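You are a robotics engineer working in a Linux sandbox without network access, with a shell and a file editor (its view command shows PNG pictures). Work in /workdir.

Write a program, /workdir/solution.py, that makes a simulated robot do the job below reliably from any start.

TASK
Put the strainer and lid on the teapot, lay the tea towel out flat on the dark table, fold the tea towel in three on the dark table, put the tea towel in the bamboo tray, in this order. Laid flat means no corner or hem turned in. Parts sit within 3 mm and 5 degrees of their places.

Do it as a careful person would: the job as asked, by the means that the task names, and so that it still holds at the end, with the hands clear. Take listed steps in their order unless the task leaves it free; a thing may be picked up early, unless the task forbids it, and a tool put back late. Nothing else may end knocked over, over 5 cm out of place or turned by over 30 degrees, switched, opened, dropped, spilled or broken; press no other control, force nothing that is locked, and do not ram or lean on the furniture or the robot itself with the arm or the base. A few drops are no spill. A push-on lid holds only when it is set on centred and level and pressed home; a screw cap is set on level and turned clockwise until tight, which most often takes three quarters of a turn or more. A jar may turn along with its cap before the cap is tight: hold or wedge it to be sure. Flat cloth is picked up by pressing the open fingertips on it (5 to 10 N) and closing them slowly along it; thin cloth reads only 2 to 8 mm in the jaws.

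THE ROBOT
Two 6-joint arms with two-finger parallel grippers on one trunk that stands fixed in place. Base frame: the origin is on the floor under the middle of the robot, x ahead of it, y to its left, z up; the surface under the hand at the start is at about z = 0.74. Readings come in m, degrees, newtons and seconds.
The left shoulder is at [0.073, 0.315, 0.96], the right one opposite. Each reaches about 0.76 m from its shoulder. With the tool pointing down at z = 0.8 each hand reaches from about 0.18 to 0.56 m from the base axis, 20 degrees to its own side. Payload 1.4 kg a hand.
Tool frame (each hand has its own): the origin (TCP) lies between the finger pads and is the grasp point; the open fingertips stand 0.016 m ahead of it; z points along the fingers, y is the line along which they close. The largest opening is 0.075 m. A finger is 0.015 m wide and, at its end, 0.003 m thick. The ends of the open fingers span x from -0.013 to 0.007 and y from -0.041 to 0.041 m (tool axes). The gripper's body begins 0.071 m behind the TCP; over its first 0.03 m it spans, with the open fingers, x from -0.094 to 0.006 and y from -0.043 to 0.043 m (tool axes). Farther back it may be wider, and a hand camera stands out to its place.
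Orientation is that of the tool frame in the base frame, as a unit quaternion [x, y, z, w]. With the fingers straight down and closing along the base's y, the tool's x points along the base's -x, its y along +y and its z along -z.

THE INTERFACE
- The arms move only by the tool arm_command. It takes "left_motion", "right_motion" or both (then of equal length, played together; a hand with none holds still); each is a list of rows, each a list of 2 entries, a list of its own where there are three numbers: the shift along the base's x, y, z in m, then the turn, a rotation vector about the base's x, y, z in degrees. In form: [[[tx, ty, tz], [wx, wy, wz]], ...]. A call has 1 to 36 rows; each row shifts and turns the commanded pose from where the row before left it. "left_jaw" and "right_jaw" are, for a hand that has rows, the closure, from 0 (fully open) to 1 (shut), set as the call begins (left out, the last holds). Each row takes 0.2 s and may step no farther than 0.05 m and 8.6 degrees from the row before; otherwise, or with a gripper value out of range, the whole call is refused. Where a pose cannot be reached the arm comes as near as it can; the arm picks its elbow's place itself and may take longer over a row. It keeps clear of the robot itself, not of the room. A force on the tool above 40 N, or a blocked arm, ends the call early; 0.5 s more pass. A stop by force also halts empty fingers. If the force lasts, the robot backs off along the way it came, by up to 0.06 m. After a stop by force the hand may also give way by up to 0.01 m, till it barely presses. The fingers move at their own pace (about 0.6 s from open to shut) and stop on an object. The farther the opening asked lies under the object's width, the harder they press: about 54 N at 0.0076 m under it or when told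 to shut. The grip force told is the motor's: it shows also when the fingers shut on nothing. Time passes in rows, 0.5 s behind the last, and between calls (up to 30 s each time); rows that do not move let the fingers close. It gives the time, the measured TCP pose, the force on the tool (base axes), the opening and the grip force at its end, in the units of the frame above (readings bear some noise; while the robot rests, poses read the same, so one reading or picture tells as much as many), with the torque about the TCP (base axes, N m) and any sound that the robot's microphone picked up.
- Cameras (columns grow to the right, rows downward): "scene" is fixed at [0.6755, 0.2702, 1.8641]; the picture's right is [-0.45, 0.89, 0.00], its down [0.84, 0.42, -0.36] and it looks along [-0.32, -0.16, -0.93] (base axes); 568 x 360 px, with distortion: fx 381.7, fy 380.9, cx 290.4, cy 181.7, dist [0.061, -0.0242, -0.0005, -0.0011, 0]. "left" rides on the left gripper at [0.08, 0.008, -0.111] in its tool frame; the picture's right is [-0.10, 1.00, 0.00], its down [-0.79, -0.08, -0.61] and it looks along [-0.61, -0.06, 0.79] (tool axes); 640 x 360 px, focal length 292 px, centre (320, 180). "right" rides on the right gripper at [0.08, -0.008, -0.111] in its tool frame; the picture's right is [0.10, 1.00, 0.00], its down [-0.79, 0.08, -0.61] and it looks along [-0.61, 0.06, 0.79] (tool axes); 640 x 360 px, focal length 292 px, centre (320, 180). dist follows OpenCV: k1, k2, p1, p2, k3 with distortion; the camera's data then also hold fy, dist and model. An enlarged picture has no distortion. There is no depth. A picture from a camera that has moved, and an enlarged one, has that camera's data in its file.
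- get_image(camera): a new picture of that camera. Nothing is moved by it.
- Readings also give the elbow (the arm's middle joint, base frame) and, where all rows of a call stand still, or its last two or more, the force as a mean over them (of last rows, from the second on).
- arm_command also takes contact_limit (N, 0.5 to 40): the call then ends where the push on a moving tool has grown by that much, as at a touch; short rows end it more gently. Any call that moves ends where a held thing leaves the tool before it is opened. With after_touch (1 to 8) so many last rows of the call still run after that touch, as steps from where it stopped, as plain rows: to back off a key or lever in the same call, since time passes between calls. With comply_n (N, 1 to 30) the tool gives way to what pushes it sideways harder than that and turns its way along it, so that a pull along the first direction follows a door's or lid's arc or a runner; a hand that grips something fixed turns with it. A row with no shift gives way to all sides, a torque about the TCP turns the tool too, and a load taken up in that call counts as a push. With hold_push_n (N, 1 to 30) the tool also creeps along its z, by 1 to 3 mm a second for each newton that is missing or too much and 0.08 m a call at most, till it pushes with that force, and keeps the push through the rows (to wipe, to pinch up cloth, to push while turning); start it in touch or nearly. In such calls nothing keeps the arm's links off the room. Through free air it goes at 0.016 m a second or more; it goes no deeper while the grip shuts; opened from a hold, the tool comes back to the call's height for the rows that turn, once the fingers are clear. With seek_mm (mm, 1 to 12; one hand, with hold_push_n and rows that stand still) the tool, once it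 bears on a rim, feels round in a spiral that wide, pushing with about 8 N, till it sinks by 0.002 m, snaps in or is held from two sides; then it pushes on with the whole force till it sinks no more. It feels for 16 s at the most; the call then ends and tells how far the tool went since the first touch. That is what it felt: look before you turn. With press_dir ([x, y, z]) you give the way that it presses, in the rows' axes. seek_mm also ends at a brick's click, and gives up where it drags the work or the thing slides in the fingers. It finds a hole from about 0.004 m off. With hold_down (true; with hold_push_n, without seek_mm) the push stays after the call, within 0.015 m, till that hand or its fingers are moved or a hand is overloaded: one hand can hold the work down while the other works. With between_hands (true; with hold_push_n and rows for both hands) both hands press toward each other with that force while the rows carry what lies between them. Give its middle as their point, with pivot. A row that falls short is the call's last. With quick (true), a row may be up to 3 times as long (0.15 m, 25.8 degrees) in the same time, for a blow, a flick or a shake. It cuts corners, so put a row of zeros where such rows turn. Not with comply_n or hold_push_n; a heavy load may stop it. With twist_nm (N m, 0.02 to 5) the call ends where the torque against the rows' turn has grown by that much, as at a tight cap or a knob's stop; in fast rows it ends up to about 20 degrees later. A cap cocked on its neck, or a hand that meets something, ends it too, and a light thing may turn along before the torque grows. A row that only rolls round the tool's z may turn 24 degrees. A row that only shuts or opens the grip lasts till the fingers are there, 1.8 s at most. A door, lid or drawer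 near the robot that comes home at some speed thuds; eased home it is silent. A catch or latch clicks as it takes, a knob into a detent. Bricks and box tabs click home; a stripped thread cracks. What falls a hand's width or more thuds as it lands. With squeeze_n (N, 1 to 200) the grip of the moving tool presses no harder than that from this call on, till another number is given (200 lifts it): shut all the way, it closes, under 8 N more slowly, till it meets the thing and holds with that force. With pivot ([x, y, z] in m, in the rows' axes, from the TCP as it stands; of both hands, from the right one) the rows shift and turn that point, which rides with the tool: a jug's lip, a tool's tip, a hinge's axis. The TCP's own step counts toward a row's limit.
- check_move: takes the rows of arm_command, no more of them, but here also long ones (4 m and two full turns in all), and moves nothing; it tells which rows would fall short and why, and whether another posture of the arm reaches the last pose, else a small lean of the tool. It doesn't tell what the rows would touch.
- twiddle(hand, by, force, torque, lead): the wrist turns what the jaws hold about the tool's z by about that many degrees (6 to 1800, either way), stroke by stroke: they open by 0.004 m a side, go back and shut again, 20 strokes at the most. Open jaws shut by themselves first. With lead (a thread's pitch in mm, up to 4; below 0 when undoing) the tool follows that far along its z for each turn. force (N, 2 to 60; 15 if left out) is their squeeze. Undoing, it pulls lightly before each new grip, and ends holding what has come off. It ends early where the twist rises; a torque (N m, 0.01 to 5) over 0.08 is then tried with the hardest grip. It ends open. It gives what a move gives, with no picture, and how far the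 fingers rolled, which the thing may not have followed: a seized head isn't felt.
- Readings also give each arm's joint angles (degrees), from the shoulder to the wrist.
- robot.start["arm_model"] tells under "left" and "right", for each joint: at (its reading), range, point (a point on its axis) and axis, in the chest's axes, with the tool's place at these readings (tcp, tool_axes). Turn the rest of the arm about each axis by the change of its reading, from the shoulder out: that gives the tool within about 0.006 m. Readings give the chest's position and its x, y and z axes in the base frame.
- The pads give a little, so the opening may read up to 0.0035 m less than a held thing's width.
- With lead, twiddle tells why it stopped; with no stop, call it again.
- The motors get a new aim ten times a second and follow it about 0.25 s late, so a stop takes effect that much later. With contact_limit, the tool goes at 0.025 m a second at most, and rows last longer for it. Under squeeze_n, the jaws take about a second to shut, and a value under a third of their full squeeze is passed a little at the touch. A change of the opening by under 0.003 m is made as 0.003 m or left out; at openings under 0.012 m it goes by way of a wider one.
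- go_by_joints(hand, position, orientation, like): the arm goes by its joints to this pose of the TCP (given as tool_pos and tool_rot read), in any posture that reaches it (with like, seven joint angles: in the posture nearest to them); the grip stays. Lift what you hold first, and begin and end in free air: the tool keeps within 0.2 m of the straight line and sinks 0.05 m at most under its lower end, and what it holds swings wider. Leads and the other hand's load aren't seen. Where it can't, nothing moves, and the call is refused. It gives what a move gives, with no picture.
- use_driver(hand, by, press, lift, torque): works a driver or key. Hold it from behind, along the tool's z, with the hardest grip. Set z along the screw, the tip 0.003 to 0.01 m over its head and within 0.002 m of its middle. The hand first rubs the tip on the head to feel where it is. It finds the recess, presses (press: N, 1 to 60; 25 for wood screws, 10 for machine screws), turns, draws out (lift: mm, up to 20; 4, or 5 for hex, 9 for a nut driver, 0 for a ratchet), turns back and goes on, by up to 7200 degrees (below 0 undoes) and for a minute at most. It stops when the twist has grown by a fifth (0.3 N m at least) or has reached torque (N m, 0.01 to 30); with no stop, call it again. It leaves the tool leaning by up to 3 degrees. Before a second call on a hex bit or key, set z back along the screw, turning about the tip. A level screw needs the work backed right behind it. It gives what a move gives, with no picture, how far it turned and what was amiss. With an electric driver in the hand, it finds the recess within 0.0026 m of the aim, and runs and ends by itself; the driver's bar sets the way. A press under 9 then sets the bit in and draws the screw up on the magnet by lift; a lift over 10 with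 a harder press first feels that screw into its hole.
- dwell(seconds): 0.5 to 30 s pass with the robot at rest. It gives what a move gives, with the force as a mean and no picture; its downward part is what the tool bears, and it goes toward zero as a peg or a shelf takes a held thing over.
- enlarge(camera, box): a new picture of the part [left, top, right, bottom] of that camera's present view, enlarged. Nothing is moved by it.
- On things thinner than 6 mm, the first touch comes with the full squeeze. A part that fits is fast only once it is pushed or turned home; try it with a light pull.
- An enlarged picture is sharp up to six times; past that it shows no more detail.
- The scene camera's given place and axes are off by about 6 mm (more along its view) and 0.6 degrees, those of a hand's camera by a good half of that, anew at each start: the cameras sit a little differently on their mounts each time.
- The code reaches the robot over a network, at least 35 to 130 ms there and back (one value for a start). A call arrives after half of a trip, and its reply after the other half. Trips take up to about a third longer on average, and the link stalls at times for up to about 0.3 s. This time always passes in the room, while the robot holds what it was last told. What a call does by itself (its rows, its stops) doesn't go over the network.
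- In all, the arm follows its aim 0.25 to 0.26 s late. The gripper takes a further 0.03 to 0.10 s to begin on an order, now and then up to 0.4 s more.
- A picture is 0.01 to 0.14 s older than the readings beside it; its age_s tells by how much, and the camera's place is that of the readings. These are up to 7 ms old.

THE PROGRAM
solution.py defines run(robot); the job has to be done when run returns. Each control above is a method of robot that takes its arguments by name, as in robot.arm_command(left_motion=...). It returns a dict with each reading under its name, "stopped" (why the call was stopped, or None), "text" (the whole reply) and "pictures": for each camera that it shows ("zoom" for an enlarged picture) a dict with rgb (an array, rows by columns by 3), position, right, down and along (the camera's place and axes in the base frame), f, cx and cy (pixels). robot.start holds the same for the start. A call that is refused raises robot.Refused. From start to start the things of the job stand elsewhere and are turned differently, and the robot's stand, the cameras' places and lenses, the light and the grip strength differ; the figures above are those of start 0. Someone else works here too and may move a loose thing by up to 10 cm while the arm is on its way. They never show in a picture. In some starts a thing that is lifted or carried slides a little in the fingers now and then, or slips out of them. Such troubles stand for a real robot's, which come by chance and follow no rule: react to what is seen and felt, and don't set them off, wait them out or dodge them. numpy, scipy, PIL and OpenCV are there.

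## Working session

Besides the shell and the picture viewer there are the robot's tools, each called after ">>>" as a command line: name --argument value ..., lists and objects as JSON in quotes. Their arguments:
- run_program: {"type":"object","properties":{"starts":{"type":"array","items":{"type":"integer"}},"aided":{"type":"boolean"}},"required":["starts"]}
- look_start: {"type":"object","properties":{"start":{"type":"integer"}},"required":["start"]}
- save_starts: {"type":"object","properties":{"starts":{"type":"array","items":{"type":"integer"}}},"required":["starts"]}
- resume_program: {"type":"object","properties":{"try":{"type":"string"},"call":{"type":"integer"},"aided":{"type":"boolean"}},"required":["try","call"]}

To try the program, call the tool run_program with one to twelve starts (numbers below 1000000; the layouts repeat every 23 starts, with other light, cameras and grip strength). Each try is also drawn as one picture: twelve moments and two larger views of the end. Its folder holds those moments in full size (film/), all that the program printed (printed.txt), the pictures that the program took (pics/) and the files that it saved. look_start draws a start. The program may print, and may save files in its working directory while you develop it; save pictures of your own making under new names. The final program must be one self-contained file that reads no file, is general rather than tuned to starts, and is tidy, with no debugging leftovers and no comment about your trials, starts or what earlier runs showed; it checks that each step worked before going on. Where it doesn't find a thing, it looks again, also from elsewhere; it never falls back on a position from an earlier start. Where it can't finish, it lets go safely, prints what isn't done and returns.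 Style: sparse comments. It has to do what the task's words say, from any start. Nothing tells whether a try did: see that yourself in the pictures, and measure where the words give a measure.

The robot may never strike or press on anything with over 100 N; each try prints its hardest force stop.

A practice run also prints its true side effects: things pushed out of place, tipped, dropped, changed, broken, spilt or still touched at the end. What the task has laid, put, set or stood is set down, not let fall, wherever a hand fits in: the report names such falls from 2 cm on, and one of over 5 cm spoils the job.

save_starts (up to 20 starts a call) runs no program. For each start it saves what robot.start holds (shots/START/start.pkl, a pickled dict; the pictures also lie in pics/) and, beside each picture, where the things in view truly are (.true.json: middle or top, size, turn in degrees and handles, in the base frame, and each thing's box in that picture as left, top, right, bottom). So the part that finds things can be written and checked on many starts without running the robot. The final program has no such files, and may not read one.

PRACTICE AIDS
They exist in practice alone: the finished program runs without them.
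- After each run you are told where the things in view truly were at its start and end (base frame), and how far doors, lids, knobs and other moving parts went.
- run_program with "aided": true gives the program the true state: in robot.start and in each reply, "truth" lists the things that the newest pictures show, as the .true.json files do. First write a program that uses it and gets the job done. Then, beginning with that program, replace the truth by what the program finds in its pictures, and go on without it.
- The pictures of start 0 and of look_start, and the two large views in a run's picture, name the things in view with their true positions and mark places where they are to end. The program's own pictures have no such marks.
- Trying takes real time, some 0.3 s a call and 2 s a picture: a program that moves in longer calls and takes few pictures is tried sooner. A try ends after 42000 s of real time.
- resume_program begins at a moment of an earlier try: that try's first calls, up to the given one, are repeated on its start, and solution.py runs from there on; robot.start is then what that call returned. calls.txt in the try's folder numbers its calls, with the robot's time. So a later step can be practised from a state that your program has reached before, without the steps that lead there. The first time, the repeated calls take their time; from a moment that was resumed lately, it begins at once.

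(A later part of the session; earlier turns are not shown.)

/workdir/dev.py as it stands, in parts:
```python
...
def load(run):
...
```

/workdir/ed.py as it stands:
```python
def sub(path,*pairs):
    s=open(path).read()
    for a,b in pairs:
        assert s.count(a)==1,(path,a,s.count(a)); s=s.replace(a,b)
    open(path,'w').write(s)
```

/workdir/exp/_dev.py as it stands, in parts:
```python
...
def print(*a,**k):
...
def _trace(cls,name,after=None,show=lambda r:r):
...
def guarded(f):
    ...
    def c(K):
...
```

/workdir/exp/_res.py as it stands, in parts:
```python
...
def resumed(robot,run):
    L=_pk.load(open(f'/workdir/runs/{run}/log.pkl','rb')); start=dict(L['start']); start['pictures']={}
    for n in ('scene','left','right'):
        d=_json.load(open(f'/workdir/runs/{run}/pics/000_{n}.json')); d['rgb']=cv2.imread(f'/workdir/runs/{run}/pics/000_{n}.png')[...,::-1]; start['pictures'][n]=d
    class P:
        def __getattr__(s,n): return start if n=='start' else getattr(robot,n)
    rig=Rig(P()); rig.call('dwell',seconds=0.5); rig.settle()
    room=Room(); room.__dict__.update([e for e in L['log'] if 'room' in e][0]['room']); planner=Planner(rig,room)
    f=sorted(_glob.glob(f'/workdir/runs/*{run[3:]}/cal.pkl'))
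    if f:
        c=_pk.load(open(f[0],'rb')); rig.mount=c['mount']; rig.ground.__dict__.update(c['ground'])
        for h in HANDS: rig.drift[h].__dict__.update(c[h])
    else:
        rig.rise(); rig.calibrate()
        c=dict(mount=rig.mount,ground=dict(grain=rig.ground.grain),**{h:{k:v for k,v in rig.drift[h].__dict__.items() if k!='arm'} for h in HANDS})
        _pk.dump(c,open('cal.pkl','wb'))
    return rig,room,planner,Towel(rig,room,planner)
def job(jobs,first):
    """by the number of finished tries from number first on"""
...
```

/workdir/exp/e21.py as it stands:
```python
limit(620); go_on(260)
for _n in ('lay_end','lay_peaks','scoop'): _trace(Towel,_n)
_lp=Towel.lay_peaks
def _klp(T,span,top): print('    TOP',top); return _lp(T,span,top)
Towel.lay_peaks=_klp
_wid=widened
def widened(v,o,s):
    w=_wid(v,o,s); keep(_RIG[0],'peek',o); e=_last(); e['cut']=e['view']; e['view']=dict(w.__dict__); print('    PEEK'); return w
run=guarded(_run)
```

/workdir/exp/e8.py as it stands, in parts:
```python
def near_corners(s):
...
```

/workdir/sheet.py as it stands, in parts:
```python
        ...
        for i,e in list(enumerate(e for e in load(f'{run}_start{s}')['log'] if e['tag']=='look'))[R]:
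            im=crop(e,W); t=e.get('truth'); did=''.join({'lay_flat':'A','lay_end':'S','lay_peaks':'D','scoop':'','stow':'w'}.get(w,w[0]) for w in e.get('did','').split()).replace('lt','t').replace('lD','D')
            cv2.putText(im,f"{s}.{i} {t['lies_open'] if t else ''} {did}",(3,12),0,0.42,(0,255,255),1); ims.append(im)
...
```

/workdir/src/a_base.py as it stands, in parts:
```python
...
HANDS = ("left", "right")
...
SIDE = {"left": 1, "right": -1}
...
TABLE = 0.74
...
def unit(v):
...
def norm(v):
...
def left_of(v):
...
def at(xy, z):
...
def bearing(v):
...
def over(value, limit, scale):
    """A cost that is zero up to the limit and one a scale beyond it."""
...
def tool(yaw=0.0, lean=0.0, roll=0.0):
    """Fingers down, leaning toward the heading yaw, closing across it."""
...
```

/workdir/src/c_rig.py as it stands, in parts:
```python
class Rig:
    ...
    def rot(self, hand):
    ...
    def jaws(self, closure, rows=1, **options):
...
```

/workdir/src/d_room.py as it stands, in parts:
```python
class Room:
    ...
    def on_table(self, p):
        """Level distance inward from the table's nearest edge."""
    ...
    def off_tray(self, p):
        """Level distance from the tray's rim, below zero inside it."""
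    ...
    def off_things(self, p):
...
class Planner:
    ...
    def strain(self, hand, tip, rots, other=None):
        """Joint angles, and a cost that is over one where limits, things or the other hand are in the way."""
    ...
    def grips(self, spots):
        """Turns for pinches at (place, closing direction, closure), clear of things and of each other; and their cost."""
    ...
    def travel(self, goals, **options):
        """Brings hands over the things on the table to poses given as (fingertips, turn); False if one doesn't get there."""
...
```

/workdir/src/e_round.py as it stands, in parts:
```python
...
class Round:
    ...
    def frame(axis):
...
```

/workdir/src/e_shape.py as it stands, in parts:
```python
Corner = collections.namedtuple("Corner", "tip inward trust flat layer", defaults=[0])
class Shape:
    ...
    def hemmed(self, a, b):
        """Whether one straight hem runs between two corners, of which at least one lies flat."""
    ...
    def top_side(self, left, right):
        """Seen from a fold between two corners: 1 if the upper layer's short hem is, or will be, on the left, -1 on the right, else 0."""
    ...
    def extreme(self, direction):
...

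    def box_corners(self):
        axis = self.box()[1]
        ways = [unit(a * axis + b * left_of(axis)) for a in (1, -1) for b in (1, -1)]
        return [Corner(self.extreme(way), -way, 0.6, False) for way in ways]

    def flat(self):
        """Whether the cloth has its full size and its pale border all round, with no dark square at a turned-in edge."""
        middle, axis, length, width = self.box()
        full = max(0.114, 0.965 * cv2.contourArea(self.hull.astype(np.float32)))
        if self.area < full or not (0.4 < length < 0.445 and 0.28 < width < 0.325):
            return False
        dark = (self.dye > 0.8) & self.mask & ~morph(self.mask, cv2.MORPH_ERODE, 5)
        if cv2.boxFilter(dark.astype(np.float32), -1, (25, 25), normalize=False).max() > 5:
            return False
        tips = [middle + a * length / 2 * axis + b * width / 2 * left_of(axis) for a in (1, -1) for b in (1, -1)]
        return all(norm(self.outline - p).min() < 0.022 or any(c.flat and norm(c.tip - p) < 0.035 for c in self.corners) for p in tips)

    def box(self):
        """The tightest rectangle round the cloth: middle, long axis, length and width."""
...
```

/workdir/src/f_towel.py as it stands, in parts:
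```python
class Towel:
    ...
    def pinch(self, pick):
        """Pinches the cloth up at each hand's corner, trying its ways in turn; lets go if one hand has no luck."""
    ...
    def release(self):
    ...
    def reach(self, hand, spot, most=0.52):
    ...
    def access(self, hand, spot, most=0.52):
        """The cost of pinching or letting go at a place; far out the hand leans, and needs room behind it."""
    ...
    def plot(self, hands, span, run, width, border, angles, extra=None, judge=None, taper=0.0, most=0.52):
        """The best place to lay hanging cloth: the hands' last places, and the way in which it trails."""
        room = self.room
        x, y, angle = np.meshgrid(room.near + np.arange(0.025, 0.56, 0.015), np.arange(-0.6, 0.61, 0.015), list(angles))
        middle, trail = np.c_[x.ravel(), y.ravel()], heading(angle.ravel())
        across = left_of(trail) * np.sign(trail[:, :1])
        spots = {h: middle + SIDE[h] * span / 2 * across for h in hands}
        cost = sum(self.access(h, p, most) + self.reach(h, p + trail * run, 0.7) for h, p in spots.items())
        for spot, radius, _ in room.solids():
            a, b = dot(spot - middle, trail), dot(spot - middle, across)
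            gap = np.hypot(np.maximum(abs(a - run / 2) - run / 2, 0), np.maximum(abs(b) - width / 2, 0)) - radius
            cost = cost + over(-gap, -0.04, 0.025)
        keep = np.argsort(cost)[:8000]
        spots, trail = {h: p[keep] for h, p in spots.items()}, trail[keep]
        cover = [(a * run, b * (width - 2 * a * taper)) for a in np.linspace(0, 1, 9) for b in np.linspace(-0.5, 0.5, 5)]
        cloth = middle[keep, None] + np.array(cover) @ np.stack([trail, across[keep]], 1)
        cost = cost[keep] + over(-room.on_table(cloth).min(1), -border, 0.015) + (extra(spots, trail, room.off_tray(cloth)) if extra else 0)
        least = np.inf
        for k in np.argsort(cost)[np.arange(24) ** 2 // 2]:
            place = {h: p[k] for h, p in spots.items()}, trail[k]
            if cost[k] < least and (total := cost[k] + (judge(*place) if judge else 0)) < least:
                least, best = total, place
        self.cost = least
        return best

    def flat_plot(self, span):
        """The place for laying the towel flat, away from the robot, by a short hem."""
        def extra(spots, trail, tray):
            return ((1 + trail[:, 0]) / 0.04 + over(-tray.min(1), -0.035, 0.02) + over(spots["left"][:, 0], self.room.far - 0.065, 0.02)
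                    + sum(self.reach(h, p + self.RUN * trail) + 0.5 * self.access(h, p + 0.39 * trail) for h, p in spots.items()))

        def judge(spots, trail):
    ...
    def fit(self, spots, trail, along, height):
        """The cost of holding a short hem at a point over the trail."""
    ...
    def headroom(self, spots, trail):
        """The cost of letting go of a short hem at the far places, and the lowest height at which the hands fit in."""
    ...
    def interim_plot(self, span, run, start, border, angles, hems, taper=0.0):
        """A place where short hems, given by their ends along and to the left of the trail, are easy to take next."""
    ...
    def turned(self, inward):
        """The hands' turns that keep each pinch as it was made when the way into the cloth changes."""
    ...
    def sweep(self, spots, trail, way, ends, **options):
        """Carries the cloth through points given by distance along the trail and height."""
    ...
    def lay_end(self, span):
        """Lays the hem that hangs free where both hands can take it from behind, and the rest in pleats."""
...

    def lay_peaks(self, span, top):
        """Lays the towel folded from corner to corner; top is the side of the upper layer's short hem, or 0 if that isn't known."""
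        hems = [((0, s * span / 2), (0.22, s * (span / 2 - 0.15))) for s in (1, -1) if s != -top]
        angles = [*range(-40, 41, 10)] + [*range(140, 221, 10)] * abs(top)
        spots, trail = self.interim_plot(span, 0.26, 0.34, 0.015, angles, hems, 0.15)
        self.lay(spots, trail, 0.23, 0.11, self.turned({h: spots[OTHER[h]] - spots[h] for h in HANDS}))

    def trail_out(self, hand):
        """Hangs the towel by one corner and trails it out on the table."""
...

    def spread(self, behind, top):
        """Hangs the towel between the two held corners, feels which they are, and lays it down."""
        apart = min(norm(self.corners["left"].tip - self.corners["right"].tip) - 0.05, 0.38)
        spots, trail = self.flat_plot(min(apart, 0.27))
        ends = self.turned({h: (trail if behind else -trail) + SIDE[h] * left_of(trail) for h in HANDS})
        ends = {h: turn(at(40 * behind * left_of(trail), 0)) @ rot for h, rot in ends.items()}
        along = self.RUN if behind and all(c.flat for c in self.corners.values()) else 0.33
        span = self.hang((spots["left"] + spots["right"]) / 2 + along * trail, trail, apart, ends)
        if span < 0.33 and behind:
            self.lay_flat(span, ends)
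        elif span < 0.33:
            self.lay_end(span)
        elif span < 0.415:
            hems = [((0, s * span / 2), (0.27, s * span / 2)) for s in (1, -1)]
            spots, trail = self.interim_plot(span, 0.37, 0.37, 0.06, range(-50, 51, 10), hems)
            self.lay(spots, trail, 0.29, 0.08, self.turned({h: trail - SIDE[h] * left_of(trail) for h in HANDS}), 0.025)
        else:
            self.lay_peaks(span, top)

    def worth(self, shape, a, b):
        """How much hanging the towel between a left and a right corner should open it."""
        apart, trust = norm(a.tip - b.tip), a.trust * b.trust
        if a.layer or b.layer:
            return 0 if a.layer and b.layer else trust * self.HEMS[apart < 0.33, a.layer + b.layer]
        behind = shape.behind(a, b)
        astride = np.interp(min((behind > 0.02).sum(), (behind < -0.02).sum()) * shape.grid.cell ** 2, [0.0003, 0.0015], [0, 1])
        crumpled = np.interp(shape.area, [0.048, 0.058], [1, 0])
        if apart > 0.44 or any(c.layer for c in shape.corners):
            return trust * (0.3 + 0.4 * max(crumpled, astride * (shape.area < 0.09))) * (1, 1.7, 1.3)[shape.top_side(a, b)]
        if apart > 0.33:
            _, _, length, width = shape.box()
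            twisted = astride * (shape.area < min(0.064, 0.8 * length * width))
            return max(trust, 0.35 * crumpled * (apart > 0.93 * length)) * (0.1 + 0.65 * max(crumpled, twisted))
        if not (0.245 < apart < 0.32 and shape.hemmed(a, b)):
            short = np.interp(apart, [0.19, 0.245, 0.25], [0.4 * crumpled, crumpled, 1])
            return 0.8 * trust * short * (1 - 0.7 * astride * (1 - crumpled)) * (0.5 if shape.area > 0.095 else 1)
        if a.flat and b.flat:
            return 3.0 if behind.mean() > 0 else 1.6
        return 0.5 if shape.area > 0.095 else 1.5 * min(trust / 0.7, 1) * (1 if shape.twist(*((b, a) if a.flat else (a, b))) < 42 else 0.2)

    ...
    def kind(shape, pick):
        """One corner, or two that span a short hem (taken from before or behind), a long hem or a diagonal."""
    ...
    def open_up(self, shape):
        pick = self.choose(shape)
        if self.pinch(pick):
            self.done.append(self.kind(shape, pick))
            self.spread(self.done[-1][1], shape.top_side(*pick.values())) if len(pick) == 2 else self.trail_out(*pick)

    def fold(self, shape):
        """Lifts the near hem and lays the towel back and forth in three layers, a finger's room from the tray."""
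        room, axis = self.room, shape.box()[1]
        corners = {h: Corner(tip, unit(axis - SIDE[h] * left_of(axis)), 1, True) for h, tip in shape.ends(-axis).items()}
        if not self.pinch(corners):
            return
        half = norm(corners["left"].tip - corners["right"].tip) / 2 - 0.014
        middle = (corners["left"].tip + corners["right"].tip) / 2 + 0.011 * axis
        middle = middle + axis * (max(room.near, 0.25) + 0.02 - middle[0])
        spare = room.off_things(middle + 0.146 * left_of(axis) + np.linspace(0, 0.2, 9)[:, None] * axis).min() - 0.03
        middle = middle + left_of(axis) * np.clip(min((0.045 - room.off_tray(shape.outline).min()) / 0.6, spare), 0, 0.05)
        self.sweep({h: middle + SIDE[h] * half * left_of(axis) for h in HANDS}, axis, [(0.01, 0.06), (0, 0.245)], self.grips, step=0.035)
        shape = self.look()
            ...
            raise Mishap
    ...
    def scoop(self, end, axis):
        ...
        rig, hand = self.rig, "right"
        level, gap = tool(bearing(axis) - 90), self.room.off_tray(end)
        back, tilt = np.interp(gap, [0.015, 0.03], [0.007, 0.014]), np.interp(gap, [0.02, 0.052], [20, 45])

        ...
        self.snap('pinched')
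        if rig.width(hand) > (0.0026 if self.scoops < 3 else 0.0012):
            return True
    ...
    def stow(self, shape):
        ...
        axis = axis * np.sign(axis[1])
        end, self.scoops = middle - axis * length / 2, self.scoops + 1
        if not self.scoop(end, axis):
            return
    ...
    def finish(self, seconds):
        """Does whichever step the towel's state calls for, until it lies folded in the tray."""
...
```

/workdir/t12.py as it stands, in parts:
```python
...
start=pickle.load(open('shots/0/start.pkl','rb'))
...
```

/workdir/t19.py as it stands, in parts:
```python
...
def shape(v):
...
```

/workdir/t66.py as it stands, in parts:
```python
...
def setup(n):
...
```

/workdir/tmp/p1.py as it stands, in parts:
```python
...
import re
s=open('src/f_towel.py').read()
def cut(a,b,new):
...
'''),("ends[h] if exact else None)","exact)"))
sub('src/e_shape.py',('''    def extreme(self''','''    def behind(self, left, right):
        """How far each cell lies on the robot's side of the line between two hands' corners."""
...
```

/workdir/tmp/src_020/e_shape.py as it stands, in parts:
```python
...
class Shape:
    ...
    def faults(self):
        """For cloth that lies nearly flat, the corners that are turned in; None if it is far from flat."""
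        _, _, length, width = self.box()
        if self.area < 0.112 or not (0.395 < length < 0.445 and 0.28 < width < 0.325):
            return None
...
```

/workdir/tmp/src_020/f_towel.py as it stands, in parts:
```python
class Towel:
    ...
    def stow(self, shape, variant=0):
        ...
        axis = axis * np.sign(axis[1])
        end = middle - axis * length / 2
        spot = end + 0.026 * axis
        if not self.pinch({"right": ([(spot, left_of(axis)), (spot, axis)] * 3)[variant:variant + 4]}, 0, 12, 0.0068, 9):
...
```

```bash
cd /workdir; cp -r src tmp/src_037; python3 - <<'E'
from ed import sub
sub('src/e_shape.py',
('''    def box_corners(self):
        axis = self.box()[1]
        ways = [unit(a * axis + b * left_of(axis)) for a in (1, -1) for b in (1, -1)]
        return [Corner(self.extreme(way), -way, 0.6, False) for way in ways]
''','''    def frame(self):
        """The corners of the tightest rectangle, each with the way inward."""
        middle, axis, length, width = self.box()
        sides = [(a * axis, b * left_of(axis)) for a in (1, -1) for b in (1, -1)]
        return [(middle + (a * length + b * width) / 2, -unit(a + b)) for a, b in sides]

    def box_corners(self):
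        return [Corner(self.outline[norm(self.outline - p).argmin()], inward, 0.6, False) for p, inward in self.frame()]
'''),
('''        middle, axis, length, width = self.box()
        full =''','''        _, _, length, width = self.box()
        full ='''),
('''        tips = [middle + a * length / 2 * axis + b * width / 2 * left_of(axis) for a in (1, -1) for b in (1, -1)]
        return all(norm(self.outline - p).min() < 0.022 or any(c.flat and norm(c.tip - p) < 0.035 for c in self.corners) for p in tips)
''','''        return all(norm(self.outline - p).min() < 0.022 or any(c.flat and norm(c.tip - p) < 0.035 for c in self.corners)
                   for p, _ in self.frame())
'''))
E
python3 t57.py 032 326.5 326.7 334.7 334.9 323.13 365.5 365.8 365.11 365.14 362.3 362.10 323.6 | cut -c1-190
```

```text
326.5 near 0.18 pot [0.61 0.15] tray [ 0.4  -0.36] [ 1. -0.] []
   3.00 [('l', array([0.74, 0.04]), 0.93, True, 13.8), ('r', array([ 0.72, -0.25]), 0.9, True, 5.3)] grip 153.8
   0.48 [('l', array([0.74, 0.04]), 0.93, True, 13.8), ('r', array([ 0.31, -0.22]), 1.0, True, 0.0)] grip 121.5
   0.28 [('l', array([0.38, 0.07]), 0.8, False, 0.0), ('r', array([ 0.72, -0.25]), 0.9, True, 5.3)] grip 8.5
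   0.17 [('l', array([0.38, 0.07]), 0.8, False, 0.0), ('r', array([ 0.31, -0.22]), 1.0, True, 0.0)] grip 0.1
   0.09 [('l', array([ 0.72, -0.25]), 0.9, True, 29.7), ('r', array([ 0.31, -0.22]), 1.0, True, 0.0)] grip 468.3
326.7 near 0.18 pot [0.61 0.15] tray [ 0.4  -0.36] [ 1. -0.] []
   0.41 [('l', array([0.71, 0.07]), 0.8, False, 10.4), ('r', array([ 0.34, -0.24]), 1.0, True, 0.2)] grip 114.7
   0.32 [('l', array([0.71, 0.07]), 0.8, False, 10.4), ('r', array([ 0.76, -0.2 ]), 1.0, True, 8.7)] grip 164.5
   0.31 [('l', array([ 0.32, -0.01]), 0.8, False, 0.0), ('r', array([ 0.76, -0.2 ]), 1.0, True, 8.7)] grip 61.4
   0.31 [('l', array([0.37, 0.06]), 0.8, False, 0.0), ('r', array([ 0.76, -0.2 ]), 1.0, True, 8.7)] grip 61.4
   0.10 [('l', array([ 0.76, -0.2 ]), 1.0, True, 30.0), ('r', array([ 0.34, -0.24]), 1.0, True, 0.2)] grip 470.3
334.7 near 0.3 pot [0.5  0.41] tray [ 0.52 -0.31] [ 1. -0.] []
   0.50 [('l', array([0.36, 0.16]), 0.8, False, 0.0), ('r', array([ 0.33, -0.11]), 0.8, True, 0.0)] grip 0.1
   0.50 [('l', array([0.76, 0.17]), 1.0, True, 9.4), ('r', array([ 0.74, -0.11]), 0.8, False, 9.8)] grip 162.3
   0.41 [('l', array([0.76, 0.17]), 1.0, True, 9.4), ('r', array([ 0.33, -0.11]), 0.8, True, 0.0)] grip 75.9
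   0.25 [('l', array([0.36, 0.16]), 0.8, False, 0.0), ('r', array([ 0.74, -0.11]), 0.8, False, 9.8)] grip 86.3
   0.08 [('l', array([0.36, 0.16]), 0.8, False, 0.0), ('r', array([0.76, 0.17]), 1.0, True, 27.3)] grip 421.9
334.9 near 0.302 pot [0.5  0.41] tray [ 0.52 -0.31] [ 1. -0.] []
   0.51 [('l', array([0.76, 0.14]), 0.99, True, 10.5), ('r', array([ 0.33, -0.14]), 1.0, True, 0.0)] grip 98.3
   0.50 [('l', array([0.36, 0.13]), 0.8, False, 0.0), ('r', array([ 0.33, -0.14]), 1.0, True, 0.0)] grip 0.1
   0.50 [('l', array([0.76, 0.14]), 0.99, True, 10.5), ('r', array([ 0.75, -0.14]), 0.8, False, 9.6)] grip 179.8
   0.50 [('l', array([0.35, 0.11]), 0.8, False, 0.0), ('r', array([ 0.33, -0.14]), 1.0, True, 0.0)] grip 0.4
   0.25 [('l', array([0.36, 0.13]), 0.8, False, 0.0), ('r', array([ 0.75, -0.14]), 0.8, False, 9.6)] grip 81.5
323.13 near 0.234 pot [0.63 0.13] tray [ 0.44 -0.46] [1.   0.02] []
   1.60 [('l', array([0.37, 0.03]), 1.0, True, 0.0), ('r', array([ 0.34, -0.27]), 1.0, True, 0.0)] grip 0.1
   0.41 [('l', array([ 0.74, -0.03]), 0.8, False, 16.1), ('r', array([ 0.34, -0.27]), 1.0, True, 0.0)] grip 208.9
   0.41 [('l', array([ 0.77, -0.07]), 0.8, False, 21.6), ('r', array([ 0.34, -0.27]), 1.0, True, 0.0)] grip 260.5
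   0.39 [('l', array([0.37, 0.03]), 1.0, True, 0.0), ('r', array([ 0.75, -0.32]), 1.0, True, 7.5)] grip 35.5
   0.30 [('l', array([ 0.74, -0.03]), 0.8, False, 16.1), ('r', array([ 0.75, -0.32]), 1.0, True, 7.5)] grip 208.2
365.5 near 0.178 pot [0.38 0.02] tray [ 0.4  -0.52] [ 1. -0.] []
   1.60 [('l', array([ 0.33, -0.12]), 1.0, True, 0.1), ('r', array([ 0.4, -0.4]), 0.8, True, 0.9)] grip 17.0
   0.50 [('l', array([ 0.73, -0.03]), 1.0, True, 15.0), ('r', array([ 0.78, -0.31]), 0.8, False, 13.1)] grip 877.9
   0.41 [('l', array([ 0.73, -0.03]), 1.0, True, 15.0), ('r', array([ 0.4, -0.4]), 0.8, True, 0.9)] grip 162.3
   0.32 [('l', array([ 0.73, -0.03]), 1.0, True, 15.0), ('r', array([ 0.76, -0.31]), 0.8, False, 10.4)] grip 464.9
   0.31 [('l', array([ 0.33, -0.12]), 1.0, True, 0.1), ('r', array([ 0.78, -0.31]), 0.8, False, 13.1)] grip 733.1
365.8 near 0.178 pot [0.38 0.02] tray [ 0.4  -0.52] [ 1. -0.] []
   0.50 [('l', array([ 0.73, -0.04]), 0.8, False, 15.7), ('r', array([ 0.77, -0.3 ]), 1.0, True, 9.5)] grip 328.0
   0.37 [('l', array([ 0.73, -0.04]), 0.8, False, 15.7), ('r', array([ 0.36, -0.36]), 0.91, True, 0.0)] grip 164.6
   0.31 [('l', array([ 0.33, -0.12]), 0.8, False, 0.2), ('r', array([ 0.77, -0.3 ]), 1.0, True, 9.5)] grip 162.3
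   0.09 [('l', array([ 0.77, -0.3 ]), 1.0, True, 45.5), ('r', array([ 0.36, -0.36]), 0.91, True, 0.0)] grip 1093.5
   0.09 [('l', array([ 0.36, -0.36]), 0.91, True, 11.3), ('r', array([ 0.77, -0.3 ]), 1.0, True, 9.5)] grip 524.8
365.11 near 0.178 pot [0.38 0.02] tray [ 0.4  -0.52] [ 1. -0.] []
   1.60 [('l', array([ 0.36, -0.08]), 1.0, True, 1.0), ('r', array([ 0.41, -0.37]), 0.98, True, 0.0)] grip 0.3
   0.40 [('l', array([ 0.7 , -0.02]), 0.8, False, 11.4), ('r', array([ 0.41, -0.37]), 0.98, True, 0.0)] grip 104.5
   0.31 [('l', array([ 0.36, -0.08]), 1.0, True, 1.0), ('r', array([ 0.78, -0.23]), 0.8, False, 11.3)] grip 422.4
   0.31 [('l', array([ 0.36, -0.08]), 1.0, True, 1.0), ('r', array([ 0.78, -0.31]), 0.8, False, 13.4)] grip 781.6
   0.31 [('l', array([ 0.36, -0.08]), 1.0, True, 1.0), ('r', array([ 0.79, -0.29]), 0.8, False, 14.2)] grip 885.6
365.14 near 0.178 pot [0.38 0.02] tray [ 0.4  -0.52] [ 1. -0.] []
   1.60 [('l', array([ 0.32, -0.09]), 1.0, True, 0.1), ('r', array([ 0.37, -0.38]), 1.0, True, 0.0)] grip 0.4
   0.51 [('l', array([ 0.73, -0.02]), 1.0, True, 14.2), ('r', array([ 0.37, -0.38]), 1.0, True, 0.0)] grip 137.8
   0.50 [('l', array([ 0.73, -0.02]), 1.0, True, 14.2), ('r', array([ 0.78, -0.32]), 0.8, False, 12.7)] grip 802.3
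   0.31 [('l', array([ 0.32, -0.09]), 1.0, True, 0.1), ('r', array([ 0.78, -0.23]), 0.8, False, 11.5)] grip 444.0
   0.31 [('l', array([ 0.32, -0.09]), 1.0, True, 0.1), ('r', array([ 0.78, -0.32]), 0.8, False, 12.7)] grip 664.8
362.3 near 0.28 pot [0.54 0.22] tray [ 0.5  -0.46] [ 1. -0.] []
   3.00 [('l', array([0.77, 0.04]), 1.0, True, 14.9), ('r', array([ 0.75, -0.2 ]), 0.8, True, 8.3)] grip 213.3
   0.64 [('l', array([0.77, 0.04]), 1.0, True, 14.9), ('r', array([ 0.72, -0.21]), 0.8, False, 6.9)] grip 189.5
   0.30 [('l', array([0.36, 0.06]), 0.97, True, 0.0), ('r', array([ 0.75, -0.2 ]), 0.8, True, 8.3)] grip 51.2
   0.30 [('l', array([0.36, 0.06]), 0.97, True, 0.0), ('r', array([ 0.72, -0.21]), 0.8, False, 6.9)] grip 27.4
   0.10 [('l', array([0.77, 0.04]), 1.0, True, 14.9), ('r', array([0.36, 0.06]), 0.97, True, 0.1)] grip 168.8
362.10 near 0.278 pot [0.53 0.22] tray [ 0.5  -0.46] [ 1. -0.] []
   0.50 [('l', array([0.34, 0.04]), 0.8, True, 0.0), ('r', array([ 0.35, -0.22]), 0.8, False, 0.0)] grip 0.4
   0.35 [('l', array([0.75, 0.06]), 0.87, True, 11.8), ('r', array([ 0.35, -0.22]), 0.8, False, 0.0)] grip 120.0
   0.25 [('l', array([0.34, 0.04]), 0.8, True, 0.0), ('r', array([ 0.76, -0.15]), 0.8, False, 9.9)] grip 85.0
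   0.18 [('l', array([0.75, 0.06]), 0.87, True, 11.8), ('r', array([ 0.71, -0.19]), 0.91, True, 6.3)] grip 141.6
   0.07 [('l', array([ 0.71, -0.19]), 0.91, True, 23.9), ('r', array([ 0.35, -0.22]), 0.8, False, 0.0)] grip 317.9
323.6 near 0.234 pot [0.63 0.13] tray [ 0.45 -0.46] [1. 0.] []
   0.39 [('l', array([ 0.76, -0.02]), 0.8, False, 16.5), ('r', array([ 0.33, -0.23]), 0.96, True, 0.0)] grip 207.5
   0.39 [('l', array([ 0.75, -0.01]), 0.8, False, 15.6), ('r', array([ 0.33, -0.23]), 0.96, True, 0.0)] grip 193.5
   0.10 [('l', array([ 0.74, -0.25]), 1.0, True, 33.1), ('r', array([ 0.33, -0.23]), 0.96, True, 0.0)] grip 581.2
   0.10 [('l', array([ 0.33, -0.23]), 0.96, True, 1.6), ('r', array([ 0.74, -0.25]), 1.0, True, 6.9)] grip 124.0
   0.06 [('l', array([ 0.33, -0.23]), 0.96, True, 1.6)] grip 2.4
```

```bash
cd /workdir; cat > t98.py <<'E'
# flat_plot on all layouts: margins and near-hem grip cost
from t66 import *
from multiprocessing import Pool
def one(n):
    rig,room,P,T,W=setup(n); t0=time.time()
    s,t=T.flat_plot(.272); dt=time.time()-t0; m=(s['left']+s['right'])/2; a=-left_of(t)
    pts=np.array([m+u*t+v*a for u in np.linspace(-.017,.396,20) for v in(-.146,.146)])
    pick={h:Corner(m+.396*t+SIDE[h]*.146*a,unit(-t-SIDE[h]*a),1,True) for h in HANDS}
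    return f"{n:2} near {room.near:.3f} cost {T.cost:4.1f} mid {m.round(2)} ang {bearing(-t):3.0f} far {room.far-pts[:,0].max():.3f} nearx {pts[:,0].min():.3f} tray {room.off_tray(pts).min():.3f} pot {room.off_things(pts).min():.3f} grip {T.strain(pick):.1f} acc {max(T.access(h,c.tip-.012*t) for h,c in pick.items()):.1f} z {T.headroom(s,t)[1]} fit {T.fit(s,t,T.RUN,.425):.1f} {dt:.1f}s"
if __name__=='__main__':
    for l in Pool(2).map(one,list(map(int,sys.argv[1:])) or range(23)): print(l)
E
python3 t98.py; python3 - <<'E'
from dev import *
import glob
# measured far corners vs table after A
for run in sorted(glob.glob('runs/032_start*')):
    L=[e for e in load(run[5:])['log'] if e['tag']=='look']
    o=[]
    for a,e in zip(L,L[1:]):
        if 'lay_flat' in a.get('did','') and e['truth'] and e['truth']['lies_open']>.9:
            c=np.array(e['truth']['own_corners']); o.append((c[:,0].min().round(3),c[:,0].max().round(3)))
    print(run[-3:],int(run[-3:])%23,round(L[0]['room']['far'],3),*[f'{a:.3f}-{b:.3f}' for a,b in o])
E
```

```text
 0 near 0.204 cost  1.1 mid [0.72 0.03] ang  -0 far 0.059 nearx 0.328 tray 0.076 pot 0.247 grip 0.1 acc 0.0 z 0.04 fit 0.5 1.6s
 1 near 0.244 cost  4.0 mid [ 0.72 -0.13] ang   4 far 0.094 nearx 0.314 tray 0.034 pot 0.073 grip 0.2 acc 0.0 z 0.04 fit 1.8 1.9s
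 2 near 0.236 cost  1.1 mid [ 0.71 -0.01] ang  -0 far 0.104 nearx 0.315 tray 0.127 pot 0.126 grip 0.1 acc 0.0 z 0.04 fit 0.5 2.2s
 3 near 0.192 cost  2.1 mid [ 0.73 -0.12] ang   4 far 0.013 nearx 0.322 tray 0.045 pot 0.080 grip 0.2 acc 0.0 z 0.04 fit 0.4 0.8s
 4 near 0.194 cost  7.2 mid [ 0.71 -0.07] ang  -0 far 0.053 nearx 0.318 tray 0.013 pot 0.022 grip 1.2 acc 0.5 z 0.055 fit 0.8 0.7s
 5 near 0.210 cost  1.0 mid [0.72 0.  ] ang  -0 far 0.076 nearx 0.319 tray 0.116 pot 0.080 grip 0.1 acc 0.0 z 0.04 fit 0.5 1.6s
 6 near 0.194 cost  1.3 mid [ 0.71 -0.03] ang   4 far 0.028 nearx 0.309 tray 0.137 pot 0.053 grip 0.1 acc 0.0 z 0.04 fit 0.5 1.0s
 7 near 0.288 cost  1.1 mid [ 0.72 -0.04] ang  -0 far 0.145 nearx 0.322 tray 0.097 pot 0.125 grip 0.1 acc 0.0 z 0.04 fit 0.5 1.5s
 8 near 0.298 cost  1.3 mid [ 0.73 -0.04] ang  -0 far 0.145 nearx 0.332 tray 0.045 pot 0.034 grip 0.1 acc 0.0 z 0.04 fit 0.5 0.6s
 9 near 0.242 cost  1.1 mid [ 0.72 -0.01] ang  -0 far 0.106 nearx 0.321 tray 0.081 pot 0.114 grip 0.1 acc 0.0 z 0.04 fit 0.5 1.6s
10 near 0.190 cost  1.1 mid [0.71 0.  ] ang  -0 far 0.051 nearx 0.314 tray 0.197 pot 0.080 grip 0.1 acc 0.0 z 0.04 fit 0.5 1.3s
11 near 0.230 cost  1.1 mid [0.72 0.02] ang  -0 far 0.089 nearx 0.324 tray 0.049 pot 0.049 grip 0.1 acc 0.0 z 0.04 fit 0.5 0.8s
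12 near 0.308 cost  1.2 mid [0.74 0.03] ang  -0 far 0.137 nearx 0.342 tray 0.070 pot 0.172 grip 0.1 acc 0.0 z 0.04 fit 0.4 1.3s
13 near 0.246 cost  1.2 mid [0.72 0.  ] ang  -4 far 0.086 nearx 0.316 tray 0.050 pot 0.056 grip 0.1 acc 0.0 z 0.04 fit 0.4 1.0s
14 near 0.240 cost  1.4 mid [ 0.73 -0.07] ang  -0 far 0.087 nearx 0.334 tray 0.059 pot 0.066 grip 0.1 acc 0.0 z 0.04 fit 0.5 0.9s
15 near 0.246 cost  8.2 mid [ 0.74 -0.19] ang   4 far 0.067 nearx 0.331 tray 0.017 pot 0.048 grip 0.4 acc 0.2 z 0.07 fit 0.4 1.8s
16 near 0.204 cost  1.2 mid [ 0.72 -0.03] ang  -0 far 0.051 nearx 0.328 tray 0.122 pot 0.133 grip 0.1 acc 0.0 z 0.04 fit 0.5 1.4s
17 near 0.276 cost  1.3 mid [ 0.72 -0.09] ang   4 far 0.124 nearx 0.316 tray 0.091 pot 0.087 grip 0.1 acc 0.0 z 0.04 fit 0.5 1.3s
18 near 0.304 cost  1.2 mid [0.73 0.05] ang  -0 far 0.145 nearx 0.338 tray 0.099 pot 0.186 grip 0.1 acc 0.0 z 0.04 fit 0.4 1.4s
19 near 0.194 cost  1.0 mid [0.71 0.  ] ang  -0 far 0.049 nearx 0.318 tray 0.068 pot 0.210 grip 0.1 acc 0.0 z 0.04 fit 0.5 1.1s
20 near 0.196 cost  3.3 mid [ 0.73 -0.15] ang   8 far 0.018 nearx 0.319 tray 0.030 pot 0.020 grip 0.2 acc 0.2 z 0.04 fit 0.4 0.8s
21 near 0.296 cost  2.1 mid [ 0.74 -0.13] ang   4 far 0.128 nearx 0.336 tray 0.031 pot 0.048 grip 0.2 acc 0.0 z 0.04 fit 0.4 0.7s
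22 near 0.284 cost  1.1 mid [ 0.71 -0.04] ang  -0 far 0.147 nearx 0.318 tray 0.107 pot 0.110 grip 0.1 acc 0.0 z 0.04 fit 0.5 1.5s
322 0 0.784 0.327-0.748
323 1 0.83 0.333-0.745 0.348-0.756
325 3 0.784 0.360-0.770 0.332-0.774 0.322-0.761 0.325-0.765 0.332-0.756 0.330-0.758
326 4 0.772 0.316-0.754 0.350-0.763 0.337-0.752
334 12 0.902 0.316-0.739 0.318-0.743
337 15 0.844 0.318-0.732
351 6 0.778 0.333-0.765 0.331-0.768 0.328-0.767 0.334-0.761
353 8 0.886 0.321-0.739
356 11 0.834 0.355-0.786
362 17 0.872
365 20 0.778 0.335-0.772 0.329-0.787
366 21 0.872 0.351-0.777 0.339-0.784
```

```bash
cd /workdir; python3 - <<'E'
from ed import sub
sub('src/f_towel.py',
('''            return ((1 + trail[:, 0]) / 0.04 + over(-tray.min(1), -0.035, 0.02) + over(spots["left"][:, 0], self.room.far - 0.065, 0.02)
                    + sum(self.reach(h, p + self.RUN * trail) + 0.5 * self.access(h, p + 0.39 * trail) for h, p in spots.items()))
''','''            wall = over(spots["left"][:, 0], self.room.far - 0.065, 0.02) + over(spots["right"][:, 0], self.room.far - 0.05, 0.012)
            return ((1 + trail[:, 0]) / 0.04 + over(-tray.min(1), -0.035, 0.02) + wall
                    + sum(self.reach(h, p + self.RUN * trail) + 0.5 * self.access(h, p + 0.39 * trail) for h, p in spots.items()))
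'''),
('''    def lay_peaks(self''','''    def turn_over(self, span):
        """Lays the hem that hangs free toward the robot, other side up: a corner that was creased under then lies open."""
        spots, trail = self.interim_plot(span, 0.28, 0.28, 0.025, range(148, 213, 8), [((0.25, 0.145), (0.25, -0.145))])
        ends = self.turned({h: SIDE[h] * left_of(trail) - trail for h in HANDS})
        self.sweep(spots, trail, [(0.28, 0.43)], ends, ease=3)
        way = [(0.21, 0.37), (0.07, 0.28), (-0.01, 0.17), (0.03, 0.12), (0.09, 0.07), (0.13, 0.02)]
        self.sweep(spots, trail, way, ends, step=0.04, ease=2)
        self.release()

    def lay_peaks(self'''),
('''    def spread(self, behind, top):''','''    def spread(self, behind, top, creased):'''),
('''            self.lay_end(span)
''','''            self.turn_over(span) if creased else self.lay_end(span)
'''),
('''        if not (0.245 < apart < 0.32 and shape.hemmed(a, b)):''','''        if not (0.245 < apart < 0.32 and (shape.area > 0.108 or shape.hemmed(a, b))):'''),
('''        if self.pinch(pick):
            self.done.append(self.kind(shape, pick))
            self.spread(self.done[-1][1], shape.top_side(*pick.values())) if len(pick) == 2 else self.trail_out(*pick)
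''','''        if not self.pinch(pick):
            return
        self.done.append(self.kind(shape, pick))
        if len(pick) == 1:
            self.trail_out(*pick)
        else:
            self.spread(self.done[-1][1], shape.top_side(*pick.values()), shape.area > 0.112 and not shape.flat())
'''),
('''        room, axis = self.room, shape.box()[1]
        corners = {h: Corner(tip, unit(axis - SIDE[h] * left_of(axis)), 1, True) for h, tip in shape.ends(-axis).items()}
''','''        room, axis, corners = self.room, shape.box()[1], shape.near_corners()
'''),
('''        room, axis = self.room, shape.box()[1]
        free = min(room.on_table(shape.hull).min(), room.off_tray(shape.outline).min(), room.off_things(shape.outline).min())
        return free > 0 and axis[0] > 0.9 and all(self.access(h, tip + 0.012 * axis) < 2.5 for h, tip in shape.ends(-axis).items())
''','''        room = self.room
        free = min(room.on_table(shape.hull).min() + 0.008, room.off_tray(shape.outline).min(), room.off_things(shape.outline).min())
        return free > 0 and shape.box()[1][0] > 0.9 and len(self.missed) < 3 and self.strain(shape.near_corners()) < 8
'''),
('''        level, gap = tool(bearing(axis) - 90), self.room.off_tray(end)
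''','''        end = end + left_of(axis) * (0, 0.01, -0.01)[self.scoops % 3]
        level, gap, self.scoops = tool(bearing(axis) - 90), self.room.off_tray(end), self.scoops + 1
'''),
('''(0.0026 if self.scoops < 3''','''(0.0031 if self.scoops < 3'''),
('''        end, self.scoops = middle - axis * length / 2, self.scoops + 1
''','''        end = middle - axis * length / 2
'''))
sub('src/e_shape.py',
('''    def frame(self):''','''    def near_corners(self):
        axis = self.box()[1]
        return {h: Corner(tip, unit(axis - SIDE[h] * left_of(axis)), 1, True) for h, tip in self.ends(-axis).items()}

    def frame(self):'''))
sub('exp/_res.py',
('''start=dict(L['start']); start['pictures']={}
    for n in ('scene','left','right'):
        d=_json.load(open(f'/workdir/runs/{run}/pics/000_{n}.json')); d['rgb']=cv2.imread(f'/workdir/runs/{run}/pics/000_{n}.png')[...,::-1]; start['pictures'][n]=d
''','''start=dict(L['start']); start['pictures']=_pk.load(open(f'/workdir/shots/{run[9:]}/start.pkl','rb'))['pictures']
'''))
E
python3 t98.py 3 4 6 15 20; cat > t99.py <<'E'
# kinematics of turn_over on all layouts
from t66 import *
from multiprocessing import Pool
def one(n):
    rig,room,P,T,W=setup(n); T.stretch=lambda:.272; o=[]
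    def take(pick):
        rots,c=P.grips({h:T.ways(pick,h)[0] for h in HANDS}); T.corners=pick
        P.travel({h:(at(pick[h].tip+.015*pick[h].inward,TABLE),rots[h]) for h in HANDS}); T.grips=rots; W.clear(); return c
    with contextlib.redirect_stdout(io.StringIO()):
        s,t=T.flat_plot(.272); m=(s['left']+s['right'])/2; a=-left_of(t)
        take({h:Corner(m+.396*t+SIDE[h]*.146*a,unit(-t-SIDE[h]*a),1,True) for h in HANDS})
        ip=T.interim_plot; got=[]
        def g(*a): r=ip(*a); got.append((r,T.cost)); return r
        T.interim_plot=g; rel=T.release
        def r():
            o.extend((rig.rot(h)@T.grips[h].T@at(T.corners[h].inward,0)).round(1) for h in HANDS); rel()
        T.release=r
        T.spread(False,0,True); w=np.min(W,0).round(3); k=len(W); (s,t),c=got[-1]; m=(s['left']+s['right'])/2; a=-left_of(t)
        g2=take({h:Corner(m+.25*t+SIDE[h]*.146*a,unit(-t-SIDE[h]*a),1,True) for h in HANDS})
    return f"{n:2} near {room.near:.2f} c{c:.1f} fold {m.round(2)} hem {(m+.25*t).round(2)} {bearing(-t):.0f} {w} n{k} next {g2:.1f} {o[0]} {o[1]}"
if __name__=='__main__':
    for l in Pool(2).map(one,list(map(int,sys.argv[1:])) or range(23)): print(l)
E
python3 t99.py; grep "^LOOK 7 " runs/032_start334/log.txt; grep "^LOOK 5 " runs/032_start326/log.txt; sed -n 160,172p runs/032_start326/calls.txt | cut -c1-120
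```

```text
 3 near 0.192 cost  2.9 mid [ 0.71 -0.1 ] ang  -0 far 0.038 nearx 0.316 tray 0.087 pot 0.048 grip 0.1 acc 0.0 z 0.04 fit 1.7 0.8s
 4 near 0.194 cost  7.2 mid [ 0.71 -0.07] ang  -0 far 0.053 nearx 0.318 tray 0.013 pot 0.022 grip 1.2 acc 0.5 z 0.055 fit 0.8 0.6s
 6 near 0.194 cost  1.4 mid [ 0.71 -0.04] ang  -0 far 0.038 nearx 0.318 tray 0.149 pot 0.056 grip 0.1 acc 0.0 z 0.04 fit 0.5 0.6s
15 near 0.246 cost  8.4 mid [ 0.72 -0.18] ang   4 far 0.082 nearx 0.316 tray 0.032 pot 0.032 grip 0.2 acc 0.1 z 0.07 fit 1.7 1.7s
20 near 0.196 cost  4.3 mid [ 0.72 -0.18] ang   4 far 0.043 nearx 0.311 tray 0.027 pot 0.031 grip 0.2 acc 0.1 z 0.04 fit 2.0 0.9s
 0 near 0.20 c0.5 fold [0.56 0.  ] hem [0.31 0.  ] -0 [ 0.254 12.149  0.051] n37 next 0.1 [ 0.7 -0.7 -0.1] [ 0.7  0.7 -0.1]
 1 near 0.24 c0.9 fold [ 0.57 -0.07] hem [ 0.32 -0.11] 8 [0.254 8.664 0.048] n37 next 0.2 [ 0.8 -0.6 -0.1] [ 0.6  0.8 -0. ]
 2 near 0.24 c0.5 fold [0.56 0.  ] hem [0.31 0.  ] -0 [ 0.254 12.901  0.056] n37 next 0.1 [ 0.7 -0.7 -0.1] [ 0.7  0.7 -0.1]
 3 near 0.19 c2.5 fold [ 0.56 -0.15] hem [ 0.31 -0.15] -0 [0.254 3.137 0.047] n39 next 0.1 [ 0.7 -0.7  0. ] [ 0.7  0.7 -0. ]
 4 near 0.19 c1.7 fold [ 0.56 -0.12] hem [ 0.32 -0.15] 8 [0.251 8.331 0.042] n39 next 0.2 [ 0.8 -0.6 -0. ] [0.6 0.8 0. ]
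 5 near 0.21 c0.5 fold [0.55 0.  ] hem [0.3 0. ] -0 [0.254 8.533 0.048] n37 next 0.1 [ 0.7 -0.7 -0.1] [ 0.7  0.7 -0.1]
 6 near 0.19 c0.6 fold [ 0.55 -0.04] hem [ 0.3  -0.04] -0 [0.254 8.295 0.041] n37 next 0.1 [ 0.7 -0.7 -0.2] [ 0.7  0.7 -0.1]
 7 near 0.29 c1.4 fold [0.58 0.  ] hem [0.33 0.  ] -0 [ 0.251 13.654  0.056] n37 next 0.1 [ 0.7 -0.7 -0.1] [ 0.7  0.7 -0.1]
 8 near 0.30 c3.1 fold [ 0.59 -0.06] hem [ 0.34 -0.06] -0 [ 0.254 12.775  0.029] n36 next 0.1 [ 0.7 -0.7 -0.1] [ 0.7  0.7 -0. ]
 9 near 0.24 c0.4 fold [0.55 0.  ] hem [0.3 0. ] -0 [0.254 9.335 0.056] n37 next 0.1 [ 0.7 -0.7 -0.1] [ 0.7  0.7 -0.1]
10 near 0.19 c0.5 fold [0.56 0.  ] hem [0.31 0.  ] -0 [ 0.254 12.525  0.041] n37 next 0.1 [ 0.7 -0.7 -0.1] [ 0.7  0.7 -0.1]
11 near 0.23 c0.4 fold [0.56 0.  ] hem [0.31 0.  ] -0 [ 0.254 10.528  0.021] n38 next 0.1 [ 0.8 -0.5 -0.2] [ 0.7  0.7 -0.1]
12 near 0.31 c2.3 fold [0.6 0. ] hem [0.35 0.  ] -0 [0.254 8.6   0.047] n36 next 0.1 [ 0.7 -0.7 -0.1] [ 0.7  0.7 -0.1]
13 near 0.25 c0.4 fold [0.56 0.  ] hem [0.31 0.  ] -0 [ 0.254 10.884  0.049] n37 next 0.1 [ 0.7 -0.7 -0.1] [ 0.7  0.7 -0.1]
14 near 0.24 c0.7 fold [ 0.56 -0.06] hem [ 0.32 -0.09] 8 [0.254 9.17  0.056] n38 next 0.1 [ 0.8 -0.6 -0.1] [ 0.6  0.8 -0. ]
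15 near 0.25 c3.0 fold [ 0.57 -0.15] hem [ 0.33 -0.22] 16 [0.254 9.824 0.047] n37 next 0.2 [ 0.9 -0.5 -0. ] [0.5 0.9 0.1]
16 near 0.20 c0.5 fold [0.56 0.  ] hem [0.31 0.  ] -0 [ 0.254 12.104  0.056] n37 next 0.1 [ 0.7 -0.7 -0.1] [ 0.7  0.7 -0.1]
17 near 0.28 c1.4 fold [ 0.57 -0.06] hem [ 0.32 -0.06] -0 [0.254 8.98  0.054] n37 next 0.1 [ 0.7 -0.7 -0.1] [ 0.7  0.7 -0. ]
18 near 0.30 c2.1 fold [0.6 0. ] hem [0.35 0.  ] -0 [0.251 8.481 0.056] n36 next 0.1 [ 0.7 -0.7 -0.1] [ 0.7  0.7 -0.1]
19 near 0.19 c0.5 fold [0.56 0.  ] hem [0.31 0.  ] -0 [ 0.254 14.111  0.056] n37 next 0.1 [ 0.7 -0.7 -0.1] [ 0.7  0.7 -0.1]
20 near 0.20 c5.7 fold [ 0.57 -0.21] hem [ 0.33 -0.28] 16 [0.254 6.788 0.034] n40 next 0.8 [ 0.9 -0.5  0.1] [0.5 0.9 0.1]
21 near 0.30 c5.3 fold [ 0.59 -0.15] hem [ 0.34 -0.15] -0 [0.254 9.405 0.031] n36 next 0.1 [ 0.7 -0.7  0.1] [ 0.7  0.7 -0. ]
22 near 0.28 c1.3 fold [0.58 0.  ] hem [0.33 0.  ] -0 [ 0.254 11.879  0.056] n37 next 0.1 [ 0.7 -0.7 -0.1] [ 0.7  0.7 -0.1]
LOOK 7 t=337 real=2009 call=200 area=0.120 box=[0.426 0.3  ] faults=2 ready
LOOK 5 t=252 real=1393 call=165 area=0.118 box=[0.415 0.299] faults=1 ready
160 249.1 s arm_command
161 249.1 s get_image
162 249.7 s enlarge
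163 252.4 s arm_command
164 252.5 s get_image
165 253.6 s enlarge
166 258.5 s arm_command
167 258.5 s get_image
168 259.3 s get_image
169 261.0 s arm_command
170 262.9 s arm_command
171 264.1 s arm_command
172 264.9 s arm_command
```

>>> save_starts --starts '[326,334]'

```text
shots/326: start.pkl, pics/000_scene.true.json, pics/000_right.true.json, pics/000_left.true.json
shots/334: start.pkl, pics/000_scene.true.json, pics/000_right.true.json, pics/000_left.true.json
```

```bash
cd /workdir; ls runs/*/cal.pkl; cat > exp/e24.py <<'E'
JOBS=['032_start326','032_start334']
for _n in ('lay_end','lay_peaks','scoop','turn_over'): _trace(Towel,_n)
def test(robot):
    rig,room,planner,T=resumed(robot,job(JOBS,38)); rig.jaws({'left':0},squeeze_n=200)
    T.finish(235)
run=guarded(test)
E
sed -i "s/'lay_peaks':'D',/'lay_peaks':'D','turn_over':'T',/" sheet.py; sed -i "s/('lay_end','lay_peaks','scoop')/('lay_end','lay_peaks','scoop','turn_over')/" exp/e21.py; cat build.py; python3 build.py exp/_res.py exp/e24.py; cat t92.py; sed -n 198,202p runs/032_start334/calls.txt
```

```text
runs/023_start301/cal.pkl
runs/033_start326/cal.pkl
import sys,glob
files=sorted(glob.glob('src/*.py'))+(['exp/_dev.py']+sys.argv[1:] if len(sys.argv)>1 else [])
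open('solution.py','w').write(''.join(open(f).read() for f in files))
compile(open('solution.py').read(),'solution.py','exec')
# dry run of a resumed experiment: python3 t70.py JOB
from t12 import *
import os
src=open('solution.py').read().replace("with open('log.txt','a') as f: _b.print(*a,**k,file=f)","_b.print(*a,**k)").replace("'log.pkl'","'tmp/log.pkl'").replace("'moves.txt'","'tmp/moves.txt'").replace("'cal.pkl'","'tmp/cal.pkl'")
g={}; exec(compile(src,'solution.py','exec'),g)
L=load('032_start326'); st=pickle.load(open(f'shots/4/start.pkl','rb')); start.update(st); start['stopped']=None; start['text']=''; start.pop('truth',0)
class F2(Fake):
    class Refused(Exception): pass
    def arm_command(s,**a):
        import io,contextlib
        o=io.StringIO()
        with contextlib.redirect_stdout(o): r=Fake.arm_command(s,**a)
        for l in o.getvalue().splitlines():
            if float(l.split()[-1])<4: print('   !!',l)
        for h in HANDS:
            if h+'_jaw' in a: r[h+'_gripper_width']=max(.075*(1-a[h+'_jaw']),.008); r[h+'_gripper_force']=30
        r['t']=r['t']+.2*len(a.get('left_motion') or a['right_motion'])+.6
        return r
f=F2(); f.arms={h:Arm(start['arm_model'][h],np.array(start['chest position'])) for h in HANDS}
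g['Rig'].learn=lambda *a,**k:None; g['Rig'].fit_mount=lambda *a:None
pic_=g['Rig'].picture
def pc(rig,c,b=None):
    l=dict(rig.latest); v=pic_(rig,c,b); rig.latest=l; return v
g['Rig'].picture=pc
vs=[e['v'] for e in L['log'] if e['tag']=='look'][5:8]
g['Towel'].look=lambda T:g['Shape'](vs.pop(0),Grid([.15,-.65],[.85,.35],.001))
g['job']=lambda J,n:J[int(sys.argv[1])]
g['run'](f)
198 337.1 s arm_command
199 337.2 s get_image
200 337.8 s enlarge
201 341.9 s arm_command
202 342.0 s get_image
```

```bash
cd /workdir; timeout 500 python3 t92.py 0 2>&1 | grep -v "^    truth" | cut -c1-150 | tail -32
```

```text
   lay -> None t 26.200000000000006
   lay_peaks -> None t 26.200000000000006
   choose -> {'l': (array([0.44, 0.22]), 0.36, False), 'r': (array([ 0.47, -0.02]), 1.0, True)} t 31.000000000000007
   !! right 16 [ 0.47  -0.003  0.879] [ 0.16 -0.1  -0.98] margin 0.6
    SHUT l z=0.721 F=0 lean=0 open=38 w=8.0 (15, 90, 0.5, False)
    SHUT r z=0.713 F=0 lean=10 open=38 w=8.0 (15, 90, 0.5, True)
   stretch -> 0.443 t 48.00000000000004
   lay -> None t 55.20000000000005
   lay_peaks -> None t 55.20000000000005
   choose -> {'l': (array([0.37, 0.06]), 0.8, False), 'r': (array([ 0.34, -0.24]), 1.0, True)} t 58.800000000000054
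    SHUT l z=0.719 F=0 lean=10 open=38 w=8.0 (15, 90, 0.5, False)
    SHUT r z=0.726 F=0 lean=10 open=38 w=8.0 (15, 90, 0.5, True)
   stretch -> 0.427 t 74.40000000000003
   lay -> None t 81.60000000000001
   lay_peaks -> None t 81.60000000000001
Traceback (most recent call last):
  File "solution.py", line 2150, in run
    try: f(robot)
         ~^^^^^^^
  File "solution.py", line 2192, in test
    T.finish(235)
    ~~~~~~~~^^^^^
  File "solution.py", line 1987, in finish
    shape = self.find()
  File "solution.py", line 1494, in find
    if shape := self.look():
                ~~~~~~~~~^^
  File "/workdir/t92.py", line 26, in <lambda>
    g['Towel'].look=lambda T:g['Shape'](vs.pop(0),Grid([.15,-.65],[.85,.35],.001))
                                        ~~~~~~^^^
IndexError: pop from empty list
```

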